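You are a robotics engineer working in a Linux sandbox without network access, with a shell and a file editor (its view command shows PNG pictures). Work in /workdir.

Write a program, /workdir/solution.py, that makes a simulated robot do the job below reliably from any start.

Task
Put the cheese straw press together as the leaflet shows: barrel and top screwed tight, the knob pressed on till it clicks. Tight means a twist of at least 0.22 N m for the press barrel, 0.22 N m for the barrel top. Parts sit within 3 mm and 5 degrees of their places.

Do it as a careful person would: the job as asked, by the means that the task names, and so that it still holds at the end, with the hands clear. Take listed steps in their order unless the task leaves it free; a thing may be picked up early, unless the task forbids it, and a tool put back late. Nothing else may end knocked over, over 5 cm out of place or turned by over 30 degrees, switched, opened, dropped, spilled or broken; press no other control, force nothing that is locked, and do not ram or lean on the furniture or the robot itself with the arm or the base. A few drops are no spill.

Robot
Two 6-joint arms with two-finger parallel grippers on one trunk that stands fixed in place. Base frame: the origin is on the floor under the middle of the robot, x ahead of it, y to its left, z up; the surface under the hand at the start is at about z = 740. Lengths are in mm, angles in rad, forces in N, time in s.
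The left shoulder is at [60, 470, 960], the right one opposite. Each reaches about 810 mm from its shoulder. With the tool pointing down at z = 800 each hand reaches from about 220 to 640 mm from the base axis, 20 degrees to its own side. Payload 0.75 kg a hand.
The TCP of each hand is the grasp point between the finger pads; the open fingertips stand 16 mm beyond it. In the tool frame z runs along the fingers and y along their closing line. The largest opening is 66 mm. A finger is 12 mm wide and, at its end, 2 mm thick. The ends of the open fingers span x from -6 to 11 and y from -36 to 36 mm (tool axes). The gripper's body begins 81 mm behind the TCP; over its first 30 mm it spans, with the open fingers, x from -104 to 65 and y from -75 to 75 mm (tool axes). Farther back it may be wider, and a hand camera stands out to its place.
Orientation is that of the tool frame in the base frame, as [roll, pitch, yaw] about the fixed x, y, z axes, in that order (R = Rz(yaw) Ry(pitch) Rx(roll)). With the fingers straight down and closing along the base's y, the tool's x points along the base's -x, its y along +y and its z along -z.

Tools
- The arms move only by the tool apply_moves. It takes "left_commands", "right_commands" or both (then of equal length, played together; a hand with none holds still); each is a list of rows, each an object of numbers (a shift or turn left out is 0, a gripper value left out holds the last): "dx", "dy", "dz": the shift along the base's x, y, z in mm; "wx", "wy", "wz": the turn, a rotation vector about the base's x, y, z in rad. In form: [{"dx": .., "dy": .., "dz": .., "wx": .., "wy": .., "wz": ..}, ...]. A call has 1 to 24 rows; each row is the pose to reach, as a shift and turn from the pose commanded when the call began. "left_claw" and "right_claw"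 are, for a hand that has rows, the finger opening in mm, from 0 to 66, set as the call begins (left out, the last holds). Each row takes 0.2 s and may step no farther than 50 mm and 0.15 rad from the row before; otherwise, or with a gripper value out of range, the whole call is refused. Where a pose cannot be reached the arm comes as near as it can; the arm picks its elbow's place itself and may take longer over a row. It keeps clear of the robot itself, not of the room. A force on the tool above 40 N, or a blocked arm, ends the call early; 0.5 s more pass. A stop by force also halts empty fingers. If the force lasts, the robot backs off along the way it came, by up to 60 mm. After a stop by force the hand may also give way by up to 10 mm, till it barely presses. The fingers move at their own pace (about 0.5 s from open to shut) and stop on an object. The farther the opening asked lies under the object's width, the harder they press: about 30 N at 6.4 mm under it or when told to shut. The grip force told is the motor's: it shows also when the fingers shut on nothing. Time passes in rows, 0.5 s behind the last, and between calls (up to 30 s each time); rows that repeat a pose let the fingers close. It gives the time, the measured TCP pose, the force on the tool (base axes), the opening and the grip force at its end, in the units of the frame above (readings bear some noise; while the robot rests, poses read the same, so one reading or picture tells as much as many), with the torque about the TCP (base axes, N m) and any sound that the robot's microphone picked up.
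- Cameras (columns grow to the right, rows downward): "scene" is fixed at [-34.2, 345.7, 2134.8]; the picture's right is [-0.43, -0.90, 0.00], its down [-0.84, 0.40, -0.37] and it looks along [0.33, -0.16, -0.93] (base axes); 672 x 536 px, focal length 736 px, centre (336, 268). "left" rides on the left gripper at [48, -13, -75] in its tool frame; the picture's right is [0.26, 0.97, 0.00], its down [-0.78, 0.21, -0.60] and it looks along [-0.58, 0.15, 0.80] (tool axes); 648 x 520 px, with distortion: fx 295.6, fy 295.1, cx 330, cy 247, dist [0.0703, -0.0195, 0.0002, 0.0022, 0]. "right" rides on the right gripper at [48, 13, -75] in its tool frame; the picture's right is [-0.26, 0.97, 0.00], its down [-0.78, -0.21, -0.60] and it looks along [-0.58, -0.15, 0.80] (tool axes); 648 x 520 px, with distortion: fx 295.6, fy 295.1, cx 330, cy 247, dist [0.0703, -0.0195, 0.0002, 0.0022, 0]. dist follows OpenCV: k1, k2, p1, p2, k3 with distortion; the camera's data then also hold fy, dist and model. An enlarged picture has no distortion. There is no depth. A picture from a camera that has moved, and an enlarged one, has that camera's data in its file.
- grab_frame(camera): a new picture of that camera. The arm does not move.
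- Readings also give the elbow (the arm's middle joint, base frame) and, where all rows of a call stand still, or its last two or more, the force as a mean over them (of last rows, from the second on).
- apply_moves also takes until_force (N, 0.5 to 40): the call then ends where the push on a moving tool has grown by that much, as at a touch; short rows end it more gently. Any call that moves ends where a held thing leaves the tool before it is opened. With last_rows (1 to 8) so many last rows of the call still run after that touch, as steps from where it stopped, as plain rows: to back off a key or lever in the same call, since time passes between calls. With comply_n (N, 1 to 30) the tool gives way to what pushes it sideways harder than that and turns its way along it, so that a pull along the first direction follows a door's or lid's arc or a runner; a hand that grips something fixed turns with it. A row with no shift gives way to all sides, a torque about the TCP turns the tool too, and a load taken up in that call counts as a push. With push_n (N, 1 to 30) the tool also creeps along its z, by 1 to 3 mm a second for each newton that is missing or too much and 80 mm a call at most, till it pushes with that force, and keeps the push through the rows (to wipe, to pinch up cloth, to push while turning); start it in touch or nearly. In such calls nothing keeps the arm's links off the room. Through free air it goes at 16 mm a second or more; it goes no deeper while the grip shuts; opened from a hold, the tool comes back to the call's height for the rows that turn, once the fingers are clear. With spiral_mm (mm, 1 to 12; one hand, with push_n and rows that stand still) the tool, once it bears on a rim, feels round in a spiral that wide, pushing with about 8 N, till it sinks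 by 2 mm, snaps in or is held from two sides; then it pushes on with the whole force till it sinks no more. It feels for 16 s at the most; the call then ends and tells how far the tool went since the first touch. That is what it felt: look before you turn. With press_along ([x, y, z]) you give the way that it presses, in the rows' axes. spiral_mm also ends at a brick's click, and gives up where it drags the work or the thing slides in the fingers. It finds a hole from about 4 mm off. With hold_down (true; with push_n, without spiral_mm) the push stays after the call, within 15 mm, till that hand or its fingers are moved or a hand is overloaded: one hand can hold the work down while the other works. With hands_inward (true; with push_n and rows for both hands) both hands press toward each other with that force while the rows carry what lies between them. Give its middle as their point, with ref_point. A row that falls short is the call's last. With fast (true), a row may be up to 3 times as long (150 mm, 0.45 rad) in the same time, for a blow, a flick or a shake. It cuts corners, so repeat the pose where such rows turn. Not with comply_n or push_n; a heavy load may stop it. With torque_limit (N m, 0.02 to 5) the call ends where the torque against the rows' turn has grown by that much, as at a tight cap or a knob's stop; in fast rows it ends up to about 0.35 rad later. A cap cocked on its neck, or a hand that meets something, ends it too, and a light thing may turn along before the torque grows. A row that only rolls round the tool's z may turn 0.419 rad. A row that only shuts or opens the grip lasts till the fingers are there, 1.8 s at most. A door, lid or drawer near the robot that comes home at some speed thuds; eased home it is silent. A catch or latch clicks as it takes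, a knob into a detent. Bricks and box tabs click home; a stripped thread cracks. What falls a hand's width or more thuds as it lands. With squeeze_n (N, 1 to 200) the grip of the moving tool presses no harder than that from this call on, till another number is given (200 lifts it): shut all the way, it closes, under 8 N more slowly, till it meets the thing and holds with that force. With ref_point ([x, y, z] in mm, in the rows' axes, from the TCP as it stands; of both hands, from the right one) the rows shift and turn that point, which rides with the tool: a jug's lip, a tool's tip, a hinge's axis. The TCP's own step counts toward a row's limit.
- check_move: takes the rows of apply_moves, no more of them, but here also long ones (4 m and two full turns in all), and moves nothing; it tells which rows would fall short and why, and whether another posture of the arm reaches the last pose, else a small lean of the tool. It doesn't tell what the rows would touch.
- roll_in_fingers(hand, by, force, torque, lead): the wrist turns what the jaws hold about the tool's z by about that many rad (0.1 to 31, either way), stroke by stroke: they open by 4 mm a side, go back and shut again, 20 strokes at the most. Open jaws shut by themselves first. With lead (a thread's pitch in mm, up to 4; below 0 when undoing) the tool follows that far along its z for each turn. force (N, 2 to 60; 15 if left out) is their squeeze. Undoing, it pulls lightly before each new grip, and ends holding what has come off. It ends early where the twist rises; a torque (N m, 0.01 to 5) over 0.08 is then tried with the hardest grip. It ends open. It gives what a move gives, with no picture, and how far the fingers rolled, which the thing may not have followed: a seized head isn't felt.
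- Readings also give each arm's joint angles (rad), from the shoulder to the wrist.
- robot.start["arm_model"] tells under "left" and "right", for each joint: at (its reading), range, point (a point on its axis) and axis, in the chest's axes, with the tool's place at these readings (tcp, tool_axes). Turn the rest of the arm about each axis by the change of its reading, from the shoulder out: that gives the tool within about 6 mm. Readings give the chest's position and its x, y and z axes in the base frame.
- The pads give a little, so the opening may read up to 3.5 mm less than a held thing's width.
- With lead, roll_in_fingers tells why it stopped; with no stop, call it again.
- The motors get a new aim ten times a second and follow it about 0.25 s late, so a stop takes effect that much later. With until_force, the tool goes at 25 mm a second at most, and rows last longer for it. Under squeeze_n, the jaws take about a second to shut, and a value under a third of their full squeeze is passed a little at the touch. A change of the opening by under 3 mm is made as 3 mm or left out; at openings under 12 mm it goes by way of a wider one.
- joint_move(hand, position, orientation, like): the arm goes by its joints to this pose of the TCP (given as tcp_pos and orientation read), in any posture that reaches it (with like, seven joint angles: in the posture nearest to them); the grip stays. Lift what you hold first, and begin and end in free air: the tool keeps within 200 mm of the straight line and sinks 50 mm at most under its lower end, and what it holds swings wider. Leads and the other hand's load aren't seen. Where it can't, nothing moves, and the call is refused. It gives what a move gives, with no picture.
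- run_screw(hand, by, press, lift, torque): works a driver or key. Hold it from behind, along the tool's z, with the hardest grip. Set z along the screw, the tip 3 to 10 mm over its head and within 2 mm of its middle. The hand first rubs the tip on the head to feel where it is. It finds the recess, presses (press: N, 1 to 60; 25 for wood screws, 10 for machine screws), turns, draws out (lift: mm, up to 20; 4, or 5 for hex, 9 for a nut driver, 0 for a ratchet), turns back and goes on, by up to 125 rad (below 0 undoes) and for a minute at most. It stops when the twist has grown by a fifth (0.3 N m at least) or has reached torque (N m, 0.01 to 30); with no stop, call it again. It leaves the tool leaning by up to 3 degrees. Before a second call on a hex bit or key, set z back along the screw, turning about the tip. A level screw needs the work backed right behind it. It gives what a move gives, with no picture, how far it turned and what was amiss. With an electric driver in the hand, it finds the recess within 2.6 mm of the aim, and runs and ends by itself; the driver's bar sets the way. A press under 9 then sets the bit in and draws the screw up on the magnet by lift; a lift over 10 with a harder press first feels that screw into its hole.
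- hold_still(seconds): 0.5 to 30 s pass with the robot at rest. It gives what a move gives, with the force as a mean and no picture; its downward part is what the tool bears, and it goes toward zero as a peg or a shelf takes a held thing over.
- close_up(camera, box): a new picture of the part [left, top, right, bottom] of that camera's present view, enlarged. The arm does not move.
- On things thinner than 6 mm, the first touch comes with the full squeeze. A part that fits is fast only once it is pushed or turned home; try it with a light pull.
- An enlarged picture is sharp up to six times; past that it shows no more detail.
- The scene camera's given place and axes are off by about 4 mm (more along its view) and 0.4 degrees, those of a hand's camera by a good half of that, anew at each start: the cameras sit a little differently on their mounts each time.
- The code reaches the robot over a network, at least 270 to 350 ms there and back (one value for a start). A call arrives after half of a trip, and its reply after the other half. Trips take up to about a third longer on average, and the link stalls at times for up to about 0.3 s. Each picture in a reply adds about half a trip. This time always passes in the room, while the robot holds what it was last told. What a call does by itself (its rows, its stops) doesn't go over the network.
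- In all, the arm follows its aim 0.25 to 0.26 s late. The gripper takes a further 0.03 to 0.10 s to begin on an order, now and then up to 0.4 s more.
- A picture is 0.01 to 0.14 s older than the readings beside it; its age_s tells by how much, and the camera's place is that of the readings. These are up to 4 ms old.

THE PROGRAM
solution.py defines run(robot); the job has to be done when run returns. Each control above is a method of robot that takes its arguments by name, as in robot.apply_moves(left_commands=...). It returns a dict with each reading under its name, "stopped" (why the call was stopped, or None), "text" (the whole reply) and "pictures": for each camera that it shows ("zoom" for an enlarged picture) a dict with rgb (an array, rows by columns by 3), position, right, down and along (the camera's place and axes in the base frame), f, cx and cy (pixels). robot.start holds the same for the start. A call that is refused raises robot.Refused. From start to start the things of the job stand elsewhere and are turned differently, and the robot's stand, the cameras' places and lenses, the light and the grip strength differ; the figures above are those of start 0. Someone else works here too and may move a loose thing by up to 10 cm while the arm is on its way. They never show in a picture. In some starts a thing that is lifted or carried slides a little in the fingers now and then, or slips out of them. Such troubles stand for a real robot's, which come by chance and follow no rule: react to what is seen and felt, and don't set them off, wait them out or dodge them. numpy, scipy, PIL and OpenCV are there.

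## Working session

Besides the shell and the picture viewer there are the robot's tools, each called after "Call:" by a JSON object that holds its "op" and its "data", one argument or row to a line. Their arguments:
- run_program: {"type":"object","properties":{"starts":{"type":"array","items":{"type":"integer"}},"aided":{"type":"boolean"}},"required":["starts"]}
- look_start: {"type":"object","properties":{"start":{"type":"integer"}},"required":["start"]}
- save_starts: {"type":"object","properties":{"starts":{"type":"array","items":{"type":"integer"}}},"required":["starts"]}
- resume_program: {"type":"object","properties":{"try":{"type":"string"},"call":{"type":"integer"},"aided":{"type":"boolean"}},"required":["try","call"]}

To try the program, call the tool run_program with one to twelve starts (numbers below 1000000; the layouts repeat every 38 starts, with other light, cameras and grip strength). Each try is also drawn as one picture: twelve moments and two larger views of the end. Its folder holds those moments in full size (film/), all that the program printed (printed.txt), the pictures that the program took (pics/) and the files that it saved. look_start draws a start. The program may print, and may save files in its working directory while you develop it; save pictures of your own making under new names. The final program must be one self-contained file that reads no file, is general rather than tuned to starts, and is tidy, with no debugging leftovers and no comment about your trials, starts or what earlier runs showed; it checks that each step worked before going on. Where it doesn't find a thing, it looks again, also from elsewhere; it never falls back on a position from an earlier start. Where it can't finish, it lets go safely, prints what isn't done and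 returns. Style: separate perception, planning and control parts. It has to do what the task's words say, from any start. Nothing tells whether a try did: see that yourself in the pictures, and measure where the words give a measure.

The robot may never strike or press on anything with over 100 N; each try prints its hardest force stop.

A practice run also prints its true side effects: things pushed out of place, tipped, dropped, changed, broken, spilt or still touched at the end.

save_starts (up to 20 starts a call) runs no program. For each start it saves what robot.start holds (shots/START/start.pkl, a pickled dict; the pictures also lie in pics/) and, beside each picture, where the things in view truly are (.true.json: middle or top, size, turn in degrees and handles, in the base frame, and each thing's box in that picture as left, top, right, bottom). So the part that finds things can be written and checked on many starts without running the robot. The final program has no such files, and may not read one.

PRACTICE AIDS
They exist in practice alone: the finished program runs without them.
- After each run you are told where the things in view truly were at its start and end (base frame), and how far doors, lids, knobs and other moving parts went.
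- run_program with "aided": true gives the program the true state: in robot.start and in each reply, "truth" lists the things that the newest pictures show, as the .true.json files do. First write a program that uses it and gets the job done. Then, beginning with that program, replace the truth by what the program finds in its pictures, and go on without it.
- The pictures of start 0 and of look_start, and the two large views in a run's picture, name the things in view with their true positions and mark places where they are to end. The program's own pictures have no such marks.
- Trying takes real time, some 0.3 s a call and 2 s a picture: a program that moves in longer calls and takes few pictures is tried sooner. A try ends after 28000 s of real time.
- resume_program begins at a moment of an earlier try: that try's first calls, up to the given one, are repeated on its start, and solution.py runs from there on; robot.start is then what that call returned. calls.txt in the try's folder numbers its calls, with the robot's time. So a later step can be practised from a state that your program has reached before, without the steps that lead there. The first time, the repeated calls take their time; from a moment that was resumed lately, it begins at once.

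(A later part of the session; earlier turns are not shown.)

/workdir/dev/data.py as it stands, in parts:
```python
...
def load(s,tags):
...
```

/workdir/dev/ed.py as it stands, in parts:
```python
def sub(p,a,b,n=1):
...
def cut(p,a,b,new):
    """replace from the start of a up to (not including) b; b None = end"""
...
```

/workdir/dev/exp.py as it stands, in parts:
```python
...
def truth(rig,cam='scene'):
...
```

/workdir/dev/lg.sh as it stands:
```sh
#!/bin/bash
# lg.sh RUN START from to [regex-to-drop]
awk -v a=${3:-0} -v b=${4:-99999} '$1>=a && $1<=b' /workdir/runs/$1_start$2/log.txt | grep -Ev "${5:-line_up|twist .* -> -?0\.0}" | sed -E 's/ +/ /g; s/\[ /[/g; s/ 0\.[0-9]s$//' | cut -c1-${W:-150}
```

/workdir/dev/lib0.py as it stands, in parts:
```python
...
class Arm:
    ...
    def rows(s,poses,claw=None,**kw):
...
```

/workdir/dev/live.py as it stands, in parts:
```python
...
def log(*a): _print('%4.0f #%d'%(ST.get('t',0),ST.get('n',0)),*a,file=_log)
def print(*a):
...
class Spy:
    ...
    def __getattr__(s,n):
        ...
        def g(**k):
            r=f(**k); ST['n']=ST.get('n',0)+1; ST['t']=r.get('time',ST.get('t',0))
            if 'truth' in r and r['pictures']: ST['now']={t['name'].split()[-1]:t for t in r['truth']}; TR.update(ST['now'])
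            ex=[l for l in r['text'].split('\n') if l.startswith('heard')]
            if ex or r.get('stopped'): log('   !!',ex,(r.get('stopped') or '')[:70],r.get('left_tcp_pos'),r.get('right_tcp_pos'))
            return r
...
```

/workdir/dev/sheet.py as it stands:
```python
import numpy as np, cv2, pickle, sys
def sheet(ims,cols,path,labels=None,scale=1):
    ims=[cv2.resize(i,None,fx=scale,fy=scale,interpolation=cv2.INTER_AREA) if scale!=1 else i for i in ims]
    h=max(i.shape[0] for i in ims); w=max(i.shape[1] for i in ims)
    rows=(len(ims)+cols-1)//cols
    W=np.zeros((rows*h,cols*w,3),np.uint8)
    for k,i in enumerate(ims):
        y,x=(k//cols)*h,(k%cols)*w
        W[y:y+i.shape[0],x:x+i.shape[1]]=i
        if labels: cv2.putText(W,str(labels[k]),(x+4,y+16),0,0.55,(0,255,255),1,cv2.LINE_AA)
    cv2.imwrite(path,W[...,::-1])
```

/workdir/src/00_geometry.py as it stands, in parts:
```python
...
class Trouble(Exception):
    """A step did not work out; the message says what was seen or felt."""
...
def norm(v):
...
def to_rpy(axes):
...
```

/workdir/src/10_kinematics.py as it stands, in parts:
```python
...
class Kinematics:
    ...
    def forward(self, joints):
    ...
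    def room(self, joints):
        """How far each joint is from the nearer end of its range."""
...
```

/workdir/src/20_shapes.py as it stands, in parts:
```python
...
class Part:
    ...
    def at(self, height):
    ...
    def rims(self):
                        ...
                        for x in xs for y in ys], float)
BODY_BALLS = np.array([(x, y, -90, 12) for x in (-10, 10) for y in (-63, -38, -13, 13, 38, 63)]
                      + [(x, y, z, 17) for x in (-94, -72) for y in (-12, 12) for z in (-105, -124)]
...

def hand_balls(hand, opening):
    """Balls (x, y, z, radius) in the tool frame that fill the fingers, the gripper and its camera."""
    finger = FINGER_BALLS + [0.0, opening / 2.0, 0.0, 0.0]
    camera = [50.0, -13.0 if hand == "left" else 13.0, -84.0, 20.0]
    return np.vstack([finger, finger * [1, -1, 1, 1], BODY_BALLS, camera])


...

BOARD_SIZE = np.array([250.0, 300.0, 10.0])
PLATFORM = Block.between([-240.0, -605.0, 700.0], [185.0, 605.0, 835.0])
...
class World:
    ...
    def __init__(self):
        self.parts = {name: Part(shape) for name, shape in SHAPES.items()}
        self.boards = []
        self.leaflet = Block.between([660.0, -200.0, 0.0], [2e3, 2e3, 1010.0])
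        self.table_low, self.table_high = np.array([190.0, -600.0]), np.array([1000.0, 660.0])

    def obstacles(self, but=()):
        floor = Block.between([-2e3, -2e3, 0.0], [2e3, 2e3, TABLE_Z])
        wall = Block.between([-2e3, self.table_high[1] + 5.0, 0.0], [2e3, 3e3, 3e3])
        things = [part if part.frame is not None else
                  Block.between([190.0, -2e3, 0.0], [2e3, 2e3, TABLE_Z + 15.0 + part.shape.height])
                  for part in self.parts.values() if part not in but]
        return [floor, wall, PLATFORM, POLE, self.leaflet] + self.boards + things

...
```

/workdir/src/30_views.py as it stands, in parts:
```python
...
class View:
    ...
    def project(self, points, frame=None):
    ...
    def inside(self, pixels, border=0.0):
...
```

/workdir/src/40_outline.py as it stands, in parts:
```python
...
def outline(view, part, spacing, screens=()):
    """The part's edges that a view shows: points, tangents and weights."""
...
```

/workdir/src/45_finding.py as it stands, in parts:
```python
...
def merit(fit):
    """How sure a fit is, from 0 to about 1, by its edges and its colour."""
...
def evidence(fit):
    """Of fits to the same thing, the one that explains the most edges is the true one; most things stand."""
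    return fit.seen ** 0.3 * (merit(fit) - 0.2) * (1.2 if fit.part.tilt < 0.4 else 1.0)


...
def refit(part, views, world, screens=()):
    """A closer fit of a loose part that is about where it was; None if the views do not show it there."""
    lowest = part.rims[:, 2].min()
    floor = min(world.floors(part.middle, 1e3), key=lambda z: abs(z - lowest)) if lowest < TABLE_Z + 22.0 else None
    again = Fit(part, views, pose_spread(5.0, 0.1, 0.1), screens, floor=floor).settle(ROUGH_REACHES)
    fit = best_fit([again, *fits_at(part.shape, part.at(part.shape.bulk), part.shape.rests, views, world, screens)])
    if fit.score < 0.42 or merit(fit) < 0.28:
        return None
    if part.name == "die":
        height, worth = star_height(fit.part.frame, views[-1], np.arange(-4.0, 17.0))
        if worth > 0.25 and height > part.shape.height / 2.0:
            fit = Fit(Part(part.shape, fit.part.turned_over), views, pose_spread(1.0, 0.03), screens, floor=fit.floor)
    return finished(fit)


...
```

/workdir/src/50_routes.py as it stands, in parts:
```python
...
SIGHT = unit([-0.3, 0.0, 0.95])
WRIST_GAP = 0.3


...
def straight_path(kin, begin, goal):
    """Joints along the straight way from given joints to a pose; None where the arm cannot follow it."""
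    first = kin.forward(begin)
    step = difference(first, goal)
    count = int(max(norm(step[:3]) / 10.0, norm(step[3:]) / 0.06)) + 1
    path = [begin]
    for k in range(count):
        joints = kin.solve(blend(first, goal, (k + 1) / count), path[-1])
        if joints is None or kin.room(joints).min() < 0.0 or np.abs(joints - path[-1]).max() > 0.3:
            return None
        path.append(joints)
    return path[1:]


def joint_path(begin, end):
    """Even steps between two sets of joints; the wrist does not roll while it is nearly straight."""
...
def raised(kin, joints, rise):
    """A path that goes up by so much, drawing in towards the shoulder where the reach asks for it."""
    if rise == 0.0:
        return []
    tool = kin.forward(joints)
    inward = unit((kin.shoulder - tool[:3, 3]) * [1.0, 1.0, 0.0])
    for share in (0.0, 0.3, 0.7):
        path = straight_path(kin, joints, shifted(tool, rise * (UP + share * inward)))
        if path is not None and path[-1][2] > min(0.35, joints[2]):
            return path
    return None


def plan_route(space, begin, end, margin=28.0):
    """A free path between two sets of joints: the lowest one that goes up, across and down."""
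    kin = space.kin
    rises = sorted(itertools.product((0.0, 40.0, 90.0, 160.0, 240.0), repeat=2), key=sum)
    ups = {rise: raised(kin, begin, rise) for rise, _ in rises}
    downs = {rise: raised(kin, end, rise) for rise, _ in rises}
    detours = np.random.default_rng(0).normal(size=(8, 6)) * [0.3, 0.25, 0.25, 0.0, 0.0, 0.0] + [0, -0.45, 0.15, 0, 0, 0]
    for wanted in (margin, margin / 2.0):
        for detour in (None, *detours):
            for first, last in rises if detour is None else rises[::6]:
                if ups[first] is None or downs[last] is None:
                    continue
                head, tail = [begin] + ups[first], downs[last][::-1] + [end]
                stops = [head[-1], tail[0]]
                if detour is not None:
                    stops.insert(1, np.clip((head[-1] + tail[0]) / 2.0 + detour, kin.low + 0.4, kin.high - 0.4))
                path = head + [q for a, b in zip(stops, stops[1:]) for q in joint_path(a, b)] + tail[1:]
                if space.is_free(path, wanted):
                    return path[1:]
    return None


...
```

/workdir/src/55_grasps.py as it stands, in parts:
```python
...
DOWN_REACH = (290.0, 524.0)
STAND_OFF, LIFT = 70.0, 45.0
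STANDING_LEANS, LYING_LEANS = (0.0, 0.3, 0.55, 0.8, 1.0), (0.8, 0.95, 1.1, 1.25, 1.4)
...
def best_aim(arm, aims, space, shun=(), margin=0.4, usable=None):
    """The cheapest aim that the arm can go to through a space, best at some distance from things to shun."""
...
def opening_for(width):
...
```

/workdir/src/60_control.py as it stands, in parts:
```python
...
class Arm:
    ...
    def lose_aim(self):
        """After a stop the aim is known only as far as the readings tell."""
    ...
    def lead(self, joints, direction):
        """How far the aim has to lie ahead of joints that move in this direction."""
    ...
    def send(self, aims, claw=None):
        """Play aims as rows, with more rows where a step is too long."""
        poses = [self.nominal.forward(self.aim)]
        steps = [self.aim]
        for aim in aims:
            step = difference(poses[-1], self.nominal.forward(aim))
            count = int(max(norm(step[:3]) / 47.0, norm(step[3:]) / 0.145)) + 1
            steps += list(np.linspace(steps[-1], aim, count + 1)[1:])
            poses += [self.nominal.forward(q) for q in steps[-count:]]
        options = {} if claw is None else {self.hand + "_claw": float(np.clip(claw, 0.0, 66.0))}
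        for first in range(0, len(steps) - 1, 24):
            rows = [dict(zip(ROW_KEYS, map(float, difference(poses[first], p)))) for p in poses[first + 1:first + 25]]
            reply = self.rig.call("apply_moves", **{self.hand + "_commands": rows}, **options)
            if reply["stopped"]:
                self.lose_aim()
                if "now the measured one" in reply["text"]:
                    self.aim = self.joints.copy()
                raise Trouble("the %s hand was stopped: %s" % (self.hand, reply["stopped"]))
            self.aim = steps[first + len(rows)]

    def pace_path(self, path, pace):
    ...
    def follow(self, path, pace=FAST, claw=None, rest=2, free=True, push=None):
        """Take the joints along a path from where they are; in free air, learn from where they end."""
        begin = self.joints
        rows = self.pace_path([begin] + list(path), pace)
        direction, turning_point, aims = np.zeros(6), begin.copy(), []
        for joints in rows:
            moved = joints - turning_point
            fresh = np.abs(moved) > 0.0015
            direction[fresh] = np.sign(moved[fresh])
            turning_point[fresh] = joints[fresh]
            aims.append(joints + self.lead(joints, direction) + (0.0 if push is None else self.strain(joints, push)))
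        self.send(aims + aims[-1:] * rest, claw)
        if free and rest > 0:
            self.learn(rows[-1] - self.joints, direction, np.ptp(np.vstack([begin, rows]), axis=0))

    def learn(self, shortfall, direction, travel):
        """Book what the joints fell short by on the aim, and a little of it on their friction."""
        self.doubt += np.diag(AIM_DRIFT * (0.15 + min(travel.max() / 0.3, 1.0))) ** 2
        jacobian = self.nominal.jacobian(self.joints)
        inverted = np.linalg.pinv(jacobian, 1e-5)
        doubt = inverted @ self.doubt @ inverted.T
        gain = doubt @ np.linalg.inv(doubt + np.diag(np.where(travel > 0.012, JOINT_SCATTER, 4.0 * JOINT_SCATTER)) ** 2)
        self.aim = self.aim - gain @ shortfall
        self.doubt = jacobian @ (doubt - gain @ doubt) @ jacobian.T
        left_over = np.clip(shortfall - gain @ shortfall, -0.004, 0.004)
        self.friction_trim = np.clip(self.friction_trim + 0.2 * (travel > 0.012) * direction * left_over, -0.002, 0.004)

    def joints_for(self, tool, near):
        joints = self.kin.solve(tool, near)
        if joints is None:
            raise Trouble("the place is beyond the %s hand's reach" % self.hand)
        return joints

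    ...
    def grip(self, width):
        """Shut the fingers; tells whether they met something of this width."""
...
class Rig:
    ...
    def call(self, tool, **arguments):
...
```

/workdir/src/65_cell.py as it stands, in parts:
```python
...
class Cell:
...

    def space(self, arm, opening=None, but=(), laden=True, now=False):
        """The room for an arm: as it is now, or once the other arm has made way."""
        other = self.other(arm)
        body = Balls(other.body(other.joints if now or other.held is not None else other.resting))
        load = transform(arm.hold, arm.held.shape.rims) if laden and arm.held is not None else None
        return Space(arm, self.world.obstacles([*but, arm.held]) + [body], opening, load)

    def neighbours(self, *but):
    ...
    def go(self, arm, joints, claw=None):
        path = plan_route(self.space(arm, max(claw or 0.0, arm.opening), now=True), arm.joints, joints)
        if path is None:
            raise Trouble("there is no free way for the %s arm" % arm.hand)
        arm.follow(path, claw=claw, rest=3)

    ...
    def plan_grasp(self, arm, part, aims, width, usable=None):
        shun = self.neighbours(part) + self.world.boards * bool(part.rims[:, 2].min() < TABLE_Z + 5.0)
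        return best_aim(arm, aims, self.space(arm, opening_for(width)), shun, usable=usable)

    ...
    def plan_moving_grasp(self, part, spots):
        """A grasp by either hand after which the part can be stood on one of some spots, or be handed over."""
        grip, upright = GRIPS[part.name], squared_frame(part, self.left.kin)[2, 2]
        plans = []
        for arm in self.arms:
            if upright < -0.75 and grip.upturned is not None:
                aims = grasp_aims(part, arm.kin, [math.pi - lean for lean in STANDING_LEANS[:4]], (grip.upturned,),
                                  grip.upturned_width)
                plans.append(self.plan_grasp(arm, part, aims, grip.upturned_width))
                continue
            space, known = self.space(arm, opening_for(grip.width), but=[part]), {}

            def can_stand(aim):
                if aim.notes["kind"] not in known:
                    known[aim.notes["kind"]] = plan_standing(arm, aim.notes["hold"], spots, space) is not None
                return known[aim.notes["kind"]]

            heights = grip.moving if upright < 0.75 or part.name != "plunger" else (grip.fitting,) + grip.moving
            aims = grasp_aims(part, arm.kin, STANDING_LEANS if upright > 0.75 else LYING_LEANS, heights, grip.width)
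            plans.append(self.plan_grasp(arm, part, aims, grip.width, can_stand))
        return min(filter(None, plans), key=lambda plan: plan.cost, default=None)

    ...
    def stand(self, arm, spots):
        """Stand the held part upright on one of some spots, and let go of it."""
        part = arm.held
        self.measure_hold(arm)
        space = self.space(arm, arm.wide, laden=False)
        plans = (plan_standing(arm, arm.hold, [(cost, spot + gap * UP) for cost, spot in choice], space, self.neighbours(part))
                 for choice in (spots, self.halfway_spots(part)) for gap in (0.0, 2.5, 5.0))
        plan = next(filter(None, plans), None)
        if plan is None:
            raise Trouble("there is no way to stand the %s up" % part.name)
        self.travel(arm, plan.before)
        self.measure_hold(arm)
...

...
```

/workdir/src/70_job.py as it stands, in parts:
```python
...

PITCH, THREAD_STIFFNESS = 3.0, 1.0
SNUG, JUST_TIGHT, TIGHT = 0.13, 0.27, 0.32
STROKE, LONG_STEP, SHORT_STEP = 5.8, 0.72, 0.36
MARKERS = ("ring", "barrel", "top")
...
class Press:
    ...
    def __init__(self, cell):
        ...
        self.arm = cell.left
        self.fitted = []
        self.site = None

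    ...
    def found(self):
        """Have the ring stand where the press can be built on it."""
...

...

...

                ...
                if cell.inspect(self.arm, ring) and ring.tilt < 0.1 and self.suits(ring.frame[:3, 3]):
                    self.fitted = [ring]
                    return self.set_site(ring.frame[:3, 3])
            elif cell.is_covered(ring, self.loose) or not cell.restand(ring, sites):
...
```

```bash
cd /workdir && cat > solution.py <<'E'
import sys; sys.path.insert(0,'/workdir/dev')
from live import *
from builtins import print
def run(robot):
    np.set_printoptions(precision=3,suppress=True)
    rig=Rig(robot); a=rig.arms['right']
    def full(q): return [float(x) for x in (q[0],q[1],0,*q[2:])]
    A=np.array([-0.3,-0.1,1.7,0,0.35,0]); B=np.array([-0.2,0.0,1.7,0,-0.35,0])
    a.follow(joint_path(a.joints,A))
    for k,q in enumerate((B,A,B+[0,0,0,0.5,0,-1],A+[0,0,0,0.5,0,-1])):
        aim=q+a.lead(q,np.sign(q-a.joints)); T=a.nominal.forward(aim); t=rig.reply['time']
        try:
            r=rig.call('joint_move',hand='right',position=[float(x) for x in T[:3,3]],orientation=to_rpy(T[:3,:3]),like=full(aim))
        except robot.Refused as e: print('refused',e); continue
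        if k==0: print(r['text'])
        print('jm %.1fs'%(r['time']-t),q,a.joints-q,r['stopped']); a.aim=aim
        a.send([aim]*3); print('   still',a.joints-q)
        a.follow(joint_path(a.joints,q+[0.05,0.05,0.05,0.05,0.05*np.sign(q[4]),0.05]),free=False); print('   on',a.joints-q-[0.05,0.05,0.05,0.05,0.05*np.sign(q[4]),0.05])
E
```

```text
(no output)
```

Call:
{"op": "run_program", "data": {
  "starts": [0],
  "aided": true
}}

```text
start 0: the program ran to its end; ended at 26 s after 13 calls; force stops 0; side effects: none; picture: runs/038_start0/film.png
truly, at the start (base frame, mm): press foot ring middle [461.0, 154.0, 758.0], turned -87.0 degrees; star die middle [545.0, 423.0, 756.0], turned -83.0 degrees; plunger middle [382.0, -104.0, 832.0], turned -62.0 degrees; finger yoke middle [393.0, 593.0, 755.0], turned 165.0 degrees; stop collar middle [383.0, 134.0, 749.0], turned -165.0 degrees; press barrel middle [573.0, 252.0, 795.0], turned -56.0 degrees; barrel top middle [392.0, 252.0, 748.0], turned 139.0 degrees; palm knob middle [569.0, -10.0, 765.0], turned -165.0 degrees; maple board middle [450.0, -100.0, 745.0], turned -92.0 degrees; maple board middle [459.0, 514.0, 745.0], turned -74.0 degrees; leaflet middle [800.0, 235.0, 873.0], turned -81.0 degrees
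truly, at the end (base frame, mm): press foot ring middle [461.0, 154.0, 758.0], turned -87.0 degrees; star die middle [545.0, 423.0, 756.0], turned -83.0 degrees; plunger middle [382.0, -104.0, 832.0], turned -62.0 degrees; finger yoke middle [393.0, 593.0, 755.0], turned 165.0 degrees; stop collar middle [383.0, 134.0, 749.0], turned -165.0 degrees; press barrel middle [573.0, 252.0, 795.0], turned -56.0 degrees; barrel top middle [392.0, 252.0, 748.0], turned 139.0 degrees; palm knob middle [569.0, -10.0, 765.0], turned -165.0 degrees; maple board middle [459.0, 514.0, 745.0], turned -74.0 degrees; leaflet middle [800.0, 235.0, 873.0], turned -81.0 degrees
time: 6.7
left_tcp_pos: [449.6, 319.2, 1007.2]
left_orientation: [3.137, -0.011, 3.14]
left_ft_force: [-1.3, 0.7, -0.3]
left_torque: [0.0, -0.1, 0.02]
left_opening: 66.0
left_finger_force: 0.0
left_joint angles: [0.37, 0.215, 0.0, 1.468, 0.0, 1.471, 0.368]
left_elbow: [174.0, 425.9, 1240.1]
right_tcp_pos: [600.6, -579.0, 1264.8]
right_orientation: [0.005, 1.351, -0.194]
right_ft_force: [-4.3, -0.2, -0.9]
right_torque: [-0.02, 0.11, 0.04]
right_opening: 66.0
right_finger_force: 0.1
right_joint angles: [-0.199, -0.002, 0.0, 1.702, 0.0, -0.349, 0.0]
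right_elbow: [118.1, -481.9, 1259.9]
chest position: [0.1, 0.1, 959.9]
chest axes: [[1.0, 0.0, 0.0], [0.0, 1.0, 0.0], [0.0, 0.0, 1.0]]
jm 1.8s [-0.2   0.    1.7   0.   -0.35  0.  ] [ 0.001 -0.002  0.002  0.     0.001  0.   ] None
   still [ 0.001 -0.    -0.001  0.01   0.001 -0.008]
   on [-0.001  0.002  0.003  0.001 -0.005  0.004]
jm 1.9s [-0.3  -0.1   1.7   0.    0.35  0.  ] [ 0.001  0.003  0.003  0.006 -0.008 -0.016] None
   still [-0.     0.001  0.002 -0.001 -0.005 -0.005]
   on [ 0.001 -0.001  0.004  0.002 -0.002 -0.003]
jm 1.8s [-0.2   0.    1.7   0.5  -0.35 -1.  ] [ 0.001 -0.002  0.002  0.002  0.001  0.001] None
   still [ 0.001 -0.001  0.001  0.001 -0.001  0.   ]
   on [-0.     0.     0.001  0.003 -0.001 -0.006]
jm 1.9s [-0.3  -0.1   1.7   0.5   0.35 -1.  ] [ 0.005  0.002  0.002 -0.022 -0.006  0.016] None
   still [-0.     0.001  0.002 -0.006 -0.001  0.002]
   on [ 0.002 -0.001  0.004  0.002 -0.007  0.001]
```

```bash
cd /workdir && cp dev/stub.py solution.py; for s in 41 42 46 40 38 10 43; do echo == $s; grep -B4 "top is tight" runs/031_start$s/log.txt | grep twist | sed -E 's/ +/ /g' ; done; for s in 41 42 46 40 10 43; do echo == $s; grep -B7 "barrel is tight" runs/031_start$s/log.txt | grep twist | sed -E 's/ +/ /g' ; done
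```

```text
== 41
 876 #380 twist 1.8 push 5 -> 0.14 [-1. -1. -0.8] F [-1.7 -0.2 0.1] Mz 0.15 op 56.3
 881 #383 twist 2.0 push 5 -> 0.17 [-4. -4.8 -1. ] F [ 1.1 -6.7 10.1] Mz 0.15 op 56.3
 886 #386 twist 2.2 push 5 -> 0.67 [-4.9 -6.8 -0.7] F [-1.4 -6.2 1. ] Mz 0.64 op 56.3
== 42
 821 #362 twist 1.1 push 5 -> 0.03 [ 0.4 0.7 -0.3] F [ 2.1 -1.7 2.6] Mz 0.03 op 57.0
 823 #363 twist 1.4 push 5 -> 0.04 [ 0.5 0.6 -0.5] F [ 3.1 -1.3 5.5] Mz 0.04 op 57.0
 828 #366 twist 1.8 push 5 -> 0.62 [ 0.2 0.4 -0.7] F [ 3.2 -3.5 7.9] Mz 0.57 op 57.0
== 46
 746 #343 twist 1.1 push 5 -> 0.07 [ 0.7 0.4 -0.7] F [ 2.3 -0.8 2.5] Mz 0.07 op 56.9
 748 #344 twist 1.4 push 5 -> 0.03 [ 0.8 0.3 -0.8] F [ 5.4 -2.8 8. ] Mz 0.03 op 56.9
 752 #347 twist 1.8 push 5 -> 0.58 [ 0.9 0.8 -1. ] F [ 2.2 -1.1 2.8] Mz 0.55 op 56.9
== 40
 892 #384 twist 1.1 push 5 -> 0.06 [ 1. 0.3 -0.4] F [ 1.6 -0.5 0.9] Mz 0.06 op 56.3
 893 #385 twist 1.4 push 5 -> 0.06 [ 1.2 0.3 -0.6] F [ 5.5 -3.3 7.1] Mz 0.06 op 56.3
 898 #388 twist 1.8 push 5 -> 0.45 [ 1. 0.3 -0.8] F [ 2.7 -2. 3.7] Mz 0.42 op 56.3
== 38
 914 #394 twist 1.4 push 5 -> 0.01 [ 1. 0.5 -0.9] F [ 3.2 -2.3 2.2] Mz 0.01 op 56.7
 918 #397 twist 1.8 push 5 -> 0.30 [ 0.6 0.2 -1.3] F [ 4.9 -4.2 8. ] Mz 0.27 op 56.1
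 923 #400 twist 1.9 push 5 -> 0.46 [ 0.2 -0.1 -1.3] F [ 0.2 -1.1 1.6] Mz 0.41 op 56.1
== 10
 951 #416 twist 1.1 push 5 -> 0.09 [ 1.8 0.9 -0.4] F [ 6.1 -4. 6.2] Mz 0.09 op 56.4
 953 #417 twist 1.4 push 5 -> 0.04 [ 1.3 1.2 -0.5] F [0.5 0.3 0. ] Mz 0.04 op 56.4
 958 #420 twist 1.8 push 5 -> 0.53 [ 1.1 1.1 -0.9] F [ 5.5 -4.4 7.8] Mz 0.50 op 56.2
== 43
 867 #365 twist 1.8 push 5 -> 0.21 [-0.5 -0.4 -0.9] F [ 0.9 -1.6 0.1] Mz 0.19 op 56.4
 872 #368 twist 2.0 push 5 -> 0.24 [-0.5 0. -1.1] F [ 3. -4.3 8.1] Mz 0.23 op 56.4
 876 #371 twist 2.1 push 5 -> 0.49 [-0.4 0.1 -1. ] F [-1.4 -0.1 1.2] Mz 0.44 op 56.4
== 41
 492 #208 twist 1.4 push 15 -> 0.01 [-0.6 1.2 -1.1] F [ 5.5 -5.1 14.9] Mz 0.01 op 46.9
 494 #209 twist 1.8 push 15 -> 0.04 [-0.9 1. -1.4] F [ 4.8 -3.6 15.5] Mz 0.04 op 46.6
 496 #210 twist 2.2 push 15 -> 0.08 [-0.9 1. -1.6] F [ 3.8 -3.4 16.5] Mz 0.08 op 46.6
 500 #213 twist 2.5 push 15 -> 0.22 [-1.5 1.4 -1.8] F [ 1.7 -1.6 16. ] Mz 0.23 op 46.6
 506 #216 twist 2.7 push 33 -> 0.27 [-2.4 2.2 -1.9] F [ 5.3 -6.7 34.6] Mz 0.21 op 46.6
 511 #219 twist 2.8 push 33 -> 0.34 [-2.9 2.8 -1.8] F [ 1.9 -2.6 31.1] Mz 0.28 op 46.6
== 42
 468 #198 twist 1.8 push 15 -> 0.04 [ 0.6 0.7 -1.1] F [ 4. -3.6 12.3] Mz 0.04 op 47.1
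 470 #199 twist 2.2 push 15 -> 0.05 [ 0.3 0.5 -1.2] F [ 3.2 -4.2 14.8] Mz 0.05 op 47.1
 472 #200 twist 2.5 push 15 -> 0.09 [-0.3 0.6 -1.4] F [ 2.1 -2.7 13.3] Mz 0.09 op 47.1
 476 #203 twist 2.9 push 15 -> 0.22 [-2. 1.7 -2.5] F [ 1.2 -1.7 17. ] Mz 0.18 op 47.1
 481 #206 twist 3.0 push 33 -> 0.32 [-3.1 3.1 -4.9] F [ 2.2 -3.7 30.6] Mz 0.30 op 47.4
 486 #209 twist 3.1 push 33 -> 0.44 [-2.9 3.3 -5. ] F [-0.2 -2.1 38.1] Mz 0.37 op 47.1
== 46
 433 #194 twist 1.1 push 15 -> -0.02 [ 0.3 0.9 -0.6] F [ 6. -4.3 16. ] Mz -0.02 op 47.3
 435 #195 twist 1.4 push 15 -> 0.06 [ 0.1 1. -0.9] F [ 5.1 -4.3 14.8] Mz 0.06 op 47.3
 437 #196 twist 1.8 push 15 -> 0.04 [-0.1 0. -1.1] F [ 2. -2.4 11.9] Mz 0.04 op 47.3
 438 #197 twist 2.2 push 15 -> 0.07 [-0.4 -0.2 -1.3] F [ 3.3 -3.5 14.6] Mz 0.07 op 47.3
 443 #200 twist 2.5 push 15 -> 0.24 [-2.1 0.2 -2.9] F [ 3.1 -3.4 17.4] Mz 0.21 op 47.0
 448 #203 twist 2.7 push 33 -> 0.39 [-2.2 0.7 -2.8] F [ 3.3 -3.9 32.8] Mz 0.35 op 47.0
== 40
 493 #203 twist 1.4 push 15 -> 0.04 [ 1.1 1.6 -1.8] F [ 4.6 -3.7 13.9] Mz 0.04 op 46.7
 495 #204 twist 1.8 push 15 -> 0.06 [ 1. 1.5 -2. ] F [ 4.7 -3.4 14.7] Mz 0.06 op 46.7
 497 #205 twist 2.2 push 15 -> 0.08 [ 0.7 1.2 -2.2] F [ 4.4 -3.5 16.5] Mz 0.08 op 46.7
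 501 #208 twist 2.5 push 15 -> 0.21 [-0.5 1. -2.2] F [ 5.5 -4.5 19.2] Mz 0.20 op 46.7
 506 #211 twist 2.7 push 33 -> 0.30 [-1.5 1.5 -2.3] F [ 4.8 -5.4 29.7] Mz 0.26 op 46.7
 512 #214 twist 2.8 push 33 -> 0.33 [-2.3 1.9 -2.3] F [ 3.6 -4.5 33.2] Mz 0.27 op 46.7
== 10
 319 #145 twist 1.8 push 15 -> 0.07 [-1.8 -0.2 -1.3] F [ 3.1 -3.8 15.6] Mz 0.07 op 46.6
 321 #146 twist 2.2 push 15 -> 0.04 [-2. -0.2 -1.5] F [ 3. -4. 15.1] Mz 0.04 op 46.6
 322 #147 twist 2.5 push 15 -> 0.04 [-2.3 -0.3 -1.7] F [ 2.1 -3.6 14.3] Mz 0.04 op 46.6
 327 #150 twist 2.9 push 15 -> 0.21 [-3.2 0.2 -2.7] F [ 1.9 -3.3 18.6] Mz 0.15 op 46.6
 332 #153 twist 3.1 push 33 -> 0.29 [-3.5 2.3 -3.3] F [ 2.4 -4.2 34. ] Mz 0.22 op 46.6
 337 #156 twist 3.1 push 33 -> 0.33 [-3.6 3.2 -3.4] F [ 1.2 -2.5 30.6] Mz 0.28 op 46.6
== 43
 466 #187 twist 1.1 push 15 -> 0.08 [-0.1 0.9 -1.3] F [ 4. -4.5 16.4] Mz 0.08 op 46.8
 468 #188 twist 1.4 push 15 -> 0.10 [-0.3 0.9 -1.5] F [ 4.6 -5.3 15. ] Mz 0.10 op 46.8
 470 #189 twist 1.8 push 15 -> 0.04 [-0.3 0.9 -1.7] F [ 3.7 -3.1 14. ] Mz 0.04 op 46.8
 472 #190 twist 2.2 push 15 -> 0.11 [-0.4 0.9 -2.4] F [ 3.2 -3.6 14.7] Mz 0.11 op 46.8
 476 #193 twist 2.5 push 15 -> 0.22 [-1.8 1. -3.7] F [ 1.8 -3.2 16.6] Mz 0.20 op 46.8
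 482 #196 twist 2.7 push 33 -> 0.35 [-2.3 1.8 -3.8] F [ 4.8 -6.1 32.7] Mz 0.29 op 46.8
```

```bash
cd /workdir && cat > /tmp/e.py <<'E'
import sys; sys.path.insert(0,'/workdir/dev')
from ed import *
cut('src/20_shapes.py','BODY_BALLS = ','\n\ndef hand_balls','''BODY_BALLS = np.array([(x, y, z, radius) for xs, ys, z, radius in (
    ((-9, 9), (-63, -42, -21, 0, 21, 42, 63), -89, 14), ((-27, 22), (-38, -13, 13, 38), -101, 15), ((0,), (-46, 46), -104, 18),
    ((-97, -73), (-10, 10), -108, 18), ((-97, -73), (0,), -124, 23), ((-48, -18, 14), (0,), -118, 25),
    ((0,), (0,), -150, 42), ((0,), (0,), -195, 45)) for x in xs for y in ys], float)
''')
sub('src/20_shapes.py','''BOARD_SIZE = np.array''','''class Berth:
    """An obstacle with some room to spare round it."""

    def __init__(self, obstacle, width):
        self.obstacle, self.width = obstacle, width

    def distance(self, points):
        return self.obstacle.distance(points) - self.width


BOARD_SIZE = np.array''')
sub('src/20_shapes.py','''        self.boards = []
''','''        self.fitted, self.boards = [], []
''')
sub('src/20_shapes.py','''    def obstacles(self, but=()):
''','''    def obstacles(self, but=(), berth=0.0):
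        """All that is in the way, with a berth round the parts that are on the press."""
''')
sub('src/20_shapes.py','''        things = [part if part.frame is not None else
''','''        things = [Berth(part, berth * (part in self.fitted)) if part.frame is not None else
''')
# cell
sub('src/65_cell.py','''    def space(self, arm, opening=None, but=(), laden=True, now=False):''','''    def space(self, arm, opening=None, but=(), laden=True, now=False, berth=0.0):''')
sub('src/65_cell.py','''self.world.obstacles([*but, arm.held]) + [body]''','''self.world.obstacles([*but, arm.held], berth) + [body]''')
sub('src/65_cell.py','''        arm.follow(path, claw=claw, rest=3)''','''        arm.traverse(path, claw)''')
sub('src/65_cell.py','''        shun = self.neighbours(part) + self.world.boards * bool(part.rims[:, 2].min() < TABLE_Z + 5.0)
        return best_aim(arm, aims, self.space(arm, opening_for(width)), shun, usable=usable)''','''        shun = [Berth(other, BERTH * (other in self.world.fitted)) for other in self.neighbours(part)]
        shun += self.world.boards * bool(part.rims[:, 2].min() < TABLE_Z + 5.0)
        return best_aim(arm, aims, self.space(arm, opening_for(width), berth=2.0), shun, usable=usable)''')
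sub('src/65_cell.py','''self.space(arm, opening_for(grip.width), but=[part]), {}''','''self.space(arm, opening_for(grip.width), but=[part], berth=BERTH), {}''')
sub('src/65_cell.py','''        space = self.space(arm, arm.wide, laden=False)''','''        space = self.space(arm, arm.wide, laden=False, berth=BERTH)''',0)
sub('src/55_grasps.py','''STAND_OFF, LIFT = 70.0, 45.0''','''STAND_OFF, LIFT, BERTH = 70.0, 45.0, 20.0''')
# job
sub('src/70_job.py','''        self.fitted = []
        self.site = None''','''        self.fitted = cell.world.fitted
        self.site = None''')
sub('src/70_job.py','''                    self.fitted = [ring]
''','''                    self.fitted.append(ring)
''')
sub('src/70_job.py','''                self.fitted = []
''','''                self.fitted.clear()
''')
sub('src/70_job.py','PITCH, THREAD_STIFFNESS = 3.0, 1.0','PITCH, THREAD_STIFFNESS = 3.0, 1.5')
sub('src/70_job.py','5.8, 0.72, 0.36','5.8, 0.72, 0.18')
# control
sub('src/60_control.py','''            reply = self.rig.call("apply_moves", **{self.hand + "_commands": rows}, **options)
            if reply["stopped"]:
                self.lose_aim()
                if "now the measured one" in reply["text"]:
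                    self.aim = self.joints.copy()
                raise Trouble("the %s hand was stopped: %s" % (self.hand, reply["stopped"]))
            self.aim = steps[first + len(rows)]
''','''            self.command("apply_moves", steps[first + len(rows)], **{self.hand + "_commands": rows}, **options)

    def command(self, tool, aim, **arguments):
        """Make a call that is to end at an aim, and check that it got there."""
        reply = self.rig.call(tool, **arguments)
        if reply["stopped"] or "out of reach" in reply["text"]:
            self.lose_aim()
            if "now the measured one" in reply["text"]:
                self.aim = self.joints.copy()
            raise Trouble("the %s hand was stopped: %s" % (self.hand, reply["stopped"] or "a row fell short"))
        self.aim = aim
''')
sub('src/60_control.py','''        if free and rest > 0:
            self.learn(rows[-1] - self.joints, direction, np.ptp(np.vstack([begin, rows]), axis=0))
''','''        if free and rest > 0:
            if norm((self.kin.forward(rows[-1]) - self.tool)[:3, 3]) > 8.0 and norm(self.force) > 16.0:
                raise Trouble("the %s hand has met something" % self.hand)
            self.learn(rows[-1] - self.joints, direction, np.ptp(np.vstack([begin, rows]), axis=0))

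    def traverse(self, path, claw):
        """Follow a route; rows cannot be relied on where the wrist is nearly straight, so go by the joints there."""
        straight = [k for k, joints in enumerate(path[:-1]) if abs(joints[4]) < STRAIGHT_WRIST]
        if straight:
            self.follow(path[:straight[0]], claw=claw, rest=0)
            path = path[straight[0]:]
            with contextlib.suppress(self.rig.robot.Refused):
                beyond = straight[-1] + 1 - straight[0]
                aim = path[beyond] + self.lead(path[beyond], np.sign(path[beyond] - self.joints))
                tool = self.nominal.forward(aim)
                self.command("joint_move", aim, hand=self.hand, position=tool[:3, 3].tolist(), orientation=to_rpy(tool),
                             like=np.insert(aim, 2, 0.0).tolist())
                path = path[beyond:]
        self.follow(path, claw=claw, rest=3)
''')
# routes
sub('src/50_routes.py','WRIST_GAP = 0.3\n','WRIST_GAP, STRAIGHT_WRIST = 0.3, 0.2\n')
sub('src/50_routes.py','''        if joints is None or kin.room(joints).min() < 0.0 or np.abs(joints - path[-1]).max() > 0.3:
''','''        if (joints is None or kin.room(joints).min() < 0.0 or np.abs(joints - path[-1]).max() > 0.3
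                or abs(joints[4]) < min(0.7 * STRAIGHT_WRIST, abs(begin[4]))):
''')
sub('src/50_routes.py','''        if path is not None and path[-1][2] > min(0.35, joints[2]):
''','''        if path is not None and path[-1][2] > min(0.35, joints[2]) and min(abs(q[4]) for q in path) > STRAIGHT_WRIST:
''')
sub('src/50_routes.py','''                    stops.insert(1, np.clip((head[-1] + tail[0]) / 2.0 + detour, kin.low + 0.4, kin.high - 0.4))
''','''                    stops.insert(1, np.clip((head[-1] + tail[0]) / 2.0 + detour, kin.low + 0.4, kin.high - 0.4))
                    stops[1][4] = math.copysign(max(abs(stops[1][4]), WRIST_GAP), stops[1][4])
''')
# finding
sub('src/45_finding.py','''    """Of fits to the same thing, the one that explains the most edges is the true one; most things stand."""
    return fit.seen ** 0.3 * (merit(fit) - 0.2) * (1.2 if fit.part.tilt < 0.4 else 1.0)
''','''    """Of fits to one thing, the true one explains the most edges and lies within the pictures; most things stand."""
    axis = np.linspace(fit.part.at(0.0), fit.part.at(fit.part.shape.height), 8)
    within = max((view.inside(view.project(axis)).mean() for view in fit.views), default=0.0)
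    return fit.seen ** 0.3 * (merit(fit) - 0.2) * (1.2 if fit.part.tilt < 0.4 else 1.0) * (0.2 + 0.8 * within)
''')
sub('src/45_finding.py','''    if fit.score < 0.42 or merit(fit) < 0.28:
''','''    if merit(fit) < 0.28 or (fit.score < 0.42 and norm(fit.part.middle - part.middle) > 6.0):
''')
sub('dev/live.py','''if l.startswith('heard')]''','''if l.startswith('heard') or 'out of reach' in l]''')
sub('dev/live.py','''            r=f(**k); ST''','''            if n=='joint_move': log('  joint_move',k['hand'],np.array(k['like']))
            try: r=f(**k)
            except s.Refused as e: print('REFUSED',n,e); raise
            ST''')
E
python /tmp/e.py && cat > dev/refits.py <<'E'
"""Replay stored refits against truth."""
from live import *
import live
fs=sorted(f for f in glob.glob('/workdir/runs/0[23]*/fits/*refit*') if int(f.split('/')[3][:3])>=27)[int(sys.argv[1])::2]; n=0
for f in fs:
    name,a,k,tr=pickle.load(open(f,'rb')); t=(tr or {}).get(a[0].name); a[2].fitted=[]
    if t is None: continue
    r=refit(*a,**k); n+=1; prior=norm(a[0].middle-t['centre'])
    if r is None: live._print(f[14:],'None prior %.0f'%prior); continue
    e=norm(r.part.middle-t['centre']); dt=abs(math.degrees(r.part.tilt)-t['tilt'])
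    if e>8 or (dt>12 and not(a[0].name in('collar','yoke') and dt>165)) or r.score<0.42: live._print(f[14:],'%.2f/%.2f err %.1f prior %.0f tilt %.0f/%s'%(r.score,merit(r),e,prior,math.degrees(r.part.tilt),t['tilt']))
live._print(n)
E
(python dev/refits.py 0 > /tmp/r0.txt 2>&1 & python dev/refits.py 1 > /tmp/r1.txt 2>&1; wait); cat /tmp/r0.txt /tmp/r1.txt; python dev/hand.py 1
```

```text
027_start7/fits/234_refit_top.pkl None prior 98
029_start16/fits/055_refit_barrel.pkl 0.62/0.62 err 8.1 prior 8 tilt 87/88
029_start16/fits/069_refit_barrel.pkl 0.61/0.61 err 8.3 prior 7 tilt 87/88
029_start16/fits/083_refit_barrel.pkl 0.58/0.58 err 9.3 prior 8 tilt 88/88
030_start11/fits/209_refit_plunger.pkl 0.43/0.43 err 8.2 prior 4 tilt 89/96
030_start16/fits/275_refit_yoke.pkl 0.60/0.60 err 8.7 prior 8 tilt 12/13
030_start45/fits/115_refit_barrel.pkl 0.68/0.68 err 9.8 prior 9 tilt 0/0
031_start10/fits/213_refit_plunger.pkl 0.65/0.65 err 11.5 prior 151 tilt 87/96
031_start38/fits/309_refit_top.pkl None prior 50
031_start39/fits/402_refit_collar.pkl None prior 68
031_start42/fits/082_refit_plunger.pkl 0.47/0.47 err 17.0 prior 2 tilt 82/96
221
027_start4/fits/032_refit_ring.pkl None prior 96
029_start11/fits/027_refit_ring.pkl None prior 58
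029_start12/fits/227_refit_top.pkl None prior 50
029_start13/fits/213_refit_plunger.pkl 0.67/0.67 err 8.2 prior 9 tilt 96/96
029_start7/fits/249_refit_top.pkl None prior 64
030_start45/fits/098_refit_die.pkl 0.67/0.67 err 8.1 prior 8 tilt 1/0
030_start45/fits/245_refit_yoke.pkl 0.60/0.60 err 9.3 prior 9 tilt 1/0
031_start10/fits/186_refit_plunger.pkl 0.29/0.29 err 4.3 prior 5 tilt 97/96
031_start10/fits/192_refit_plunger.pkl 0.29/0.29 err 4.2 prior 3 tilt 96/96
031_start10/fits/210_refit_plunger.pkl 0.30/0.30 err 4.4 prior 3 tilt 97/96
031_start43/fits/384_refit_collar.pkl None prior 45
220
```

View /tmp/s.png

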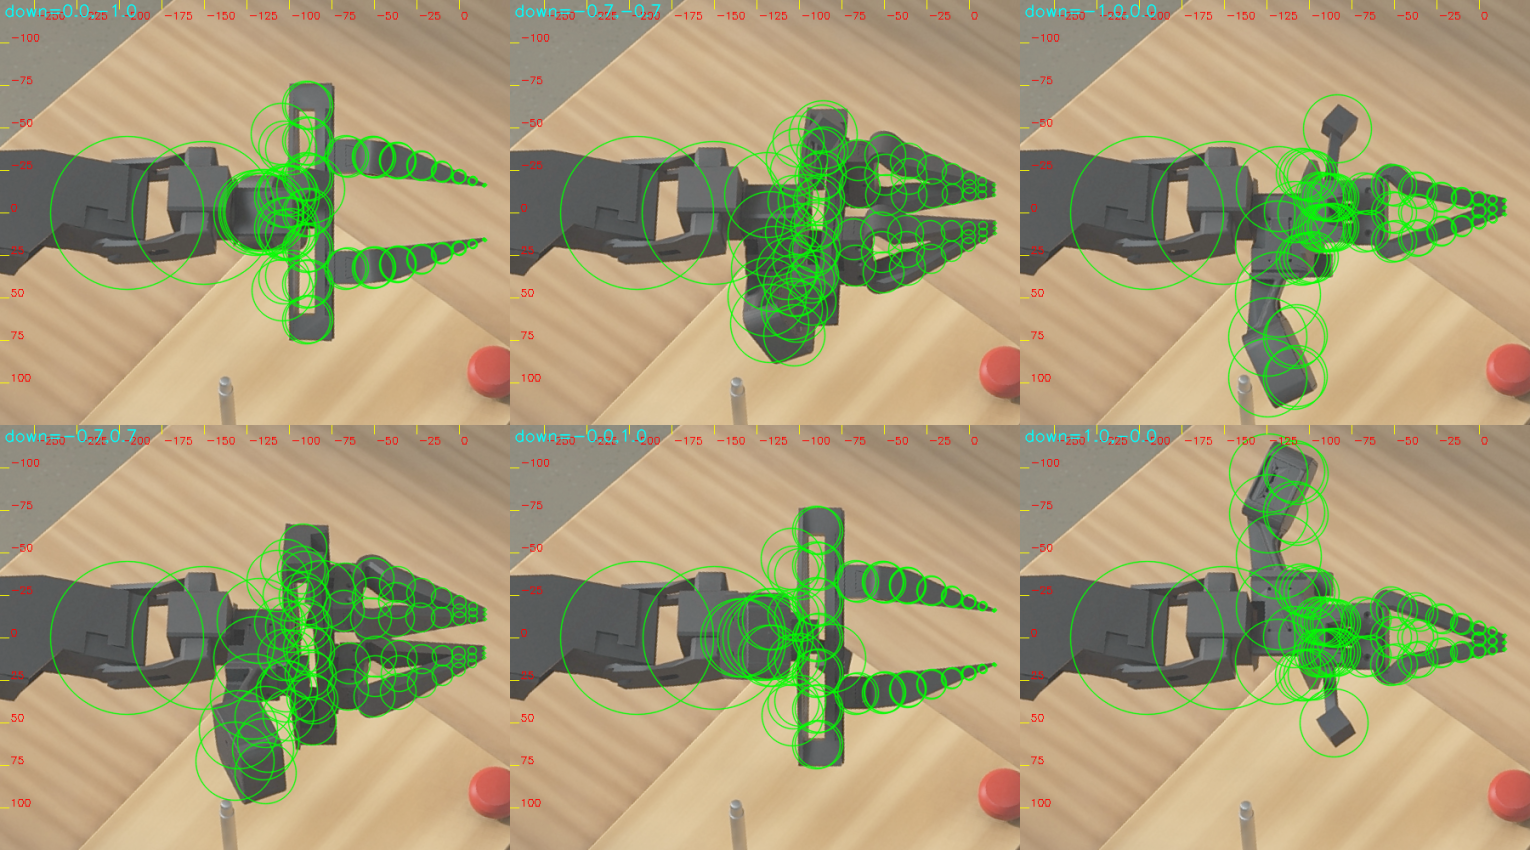

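```bash
cd /workdir && dev/lg.sh 031 42 190 330 | grep -v "^.*hold \|still\|advance" | head -40; python - <<'E'
import json,glob
for f in sorted(glob.glob('/workdir/shots/*/pics/000_scene.true.json'),key=lambda f:int(f.split('/')[3])):
    d=json.load(open(f)); d=d if isinstance(d,list) else d.get('things',d)
    print(f.split('/')[3],[(t['name'].split()[-1],t['tilt']) for t in d if t.get('tilt',0)>3 and 'leaflet' not in t['name']])
E
cat > /tmp/t.py <<'E'
import sys; sys.path.insert(0,'/workdir/dev')
from live import *
from sheet import sheet
ims=[]
for f in ('031_start42/fits/082','031_start10/fits/213','030_start11/fits/209'):
    name,a,k,tr=pickle.load(open('runs/%s_refit_plunger.pkl'%f,'rb'))
    r=refit(*a); v=a[1][0]; p=r.part; im=v.rgb.copy(); P,T,W=outline(v,p,p.shape.size/20,())
    for x in v.project(P): cv2.circle(im,tuple((x*16).round().astype(int)),14,(0,255,0),-1,cv2.LINE_AA,4)
    ims.append(im)
sheet(ims,3,'/tmp/s.png',['']*4,scale=0.7)
E
python /tmp/t.py
```

```text
 191 #79 find ['ring', 'die', 'barrel', 'plunger', 'yoke', 'top', 'collar', 'knob'] collar 0.73 [480. -162. 758.] 2; top 0.67 [317. -28. 757.] 0; yoke
 225 #82 refit plunger 0.46/0.46 [395.9 -194.5 758.5] err [0.4 2.7 16.6] tilt 82.3/96
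 225 #82 plan_moving_grasp ring left 1.0 [0. 26. 0.] [0.5 0.3 1.9 -0.1 0.9 -0.1]
 235 #85 refit ring 0.62/0.62 [413.1 282.5 738.4] err [-0. 1.5 -1.6] tilt 0.5/0
 235 #85 plan_moving_grasp ring left 0.2 [0. 26. 0.] [0.5 0.3 1.9 -0.1 0.9 -0.1]
 243 #89 grip left True 58.0 58.6 N 31.4
 245 #90 stand
 245 #91 fit_held ring 0.67/0.67 [413.6 283.3 784. ] err [0.5 1.3 -2. ] tilt 0.5/0
 248 #93 fit_held ring 0.65/0.65 [374.6 205.7 784.1] err [0.6 0.7 -1.9] tilt 0.2/0
 258 #99 refit ring 0.64/0.64 [375.7 205.1 738.5] err [0.6 1.2 -1.5] tilt 0.6/0
 258 #99 >>> The ring is in place.
 258 #99 plan_fitting_grasp die left 0.5 [0. 14. 0.] [-0.2 0.5 1.7 -0.1 1. -0.1]
 262 #101 refit die 0.71/0.71 [484.6 586.4 748.1] err [-2.5 2.4 -1.9] tilt 0.6/0
 262 #101 plan_fitting_grasp die left 0.1 [0. 14. 0.] [-0.2 0.4 1.7 -0.1 1. -0.1]
 270 #105 grip left True 46.2 47.6 N 31.5
 275 #108 fit_held die 0.73/0.73 [418.9 253.1 792.8] err [-0.1 1.1 -2.2] tilt 0.2/1
 275 #109 fit_upright ring 0.66/0.66 [375.3 204.8 738.3] err [0.3 0.8 -1.7] tilt 0.0/0
 278 #110 !! [] stopped in row 7 (left hand): the held thing left the tool; the comman [374.9, 197.3, 808.7] [162.1, -599.2, 1016.6]
 278 #110 >>> Trouble with the die: the left hand was stopped: stopped in row 7 (left hand): the held thing left the tool; the commanded pose is now t
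 278 #110 recover
 287 #116 fit_upright ring 0.46/0.42 [375.2 205.2 738.1] err [0.2 1.2 -1.9] tilt 0.0/0
 287 #116 fit_upright ring 0.63/0.63 [375.3 205.2 738.1] err [0.3 1.2 -1.9] tilt 0.0/0
 287 #116 >>> The die is in place.
 287 #116 plan_fitting_grasp barrel left 0.7 [0. 100. 0.] [-0.2 -0.3 2.3 -0.1 1.1 -0.1]
 291 #118 refit barrel 0.72/0.72 [295.8 514.8 747.6] err [-1.3 0.9 -2.4] tilt 0.2/0
 291 #118 plan_fitting_grasp barrel left 0.2 [0. 100. 0.] [-0.2 -0.3 2.3 -0.1 1.1 -0.1]
 301 #123 grip left True 47.4 48.2 N 31.0
 307 #126 fit_held barrel 0.58/0.58 [417.2 254.2 792.2] err [0.4 1.4 -1.8] tilt 0.3/0
 307 #127 fit_upright ring 0.63/0.63 [375.3 205.1 738. ] err [0.4 1.1 -2. ] tilt 0.0/0
 321 #135 fit_upright ring 0.38/0.31 [375. 205.1 738.7] err [1. 1.1 -1.3] tilt 0.0/0
 321 #135 fit_upright barrel 0.49/0.49 [375.2 204.4 765. ] err [1.4 0.2 -9. ] tilt 0.3/0
 321 #135 fit_upright barrel 0.65/0.65 [375.2 204.8 771.3] err [1.2 0.8 -2.7] tilt 0.0/0
 321 #135 fit_on_axis barrel 0.61/0.61 [374.7 205. 770.4] err [1. 0.8 -3.6] tilt 0.4/0
0 []
1 []
2 []
3 [('top', 18)]
4 [('plunger', 96)]
5 [('knob', 180)]
6 []
7 [('top', 15)]
8 [('plunger', 81), ('top', 12)]
9 [('yoke', 10)]
10 [('plunger', 96), ('yoke', 9)]
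11 [('die', 13), ('plunger', 96), ('barrel', 88), ('top', 14)]
12 []
13 [('plunger', 96)]
14 []
15 [('barrel', 88)]
16 [('yoke', 16), ('collar', 90), ('barrel', 88)]
17 [('collar', 35)]
18 []
19 []
38 []
39 []
43 [('knob', 180)]
```

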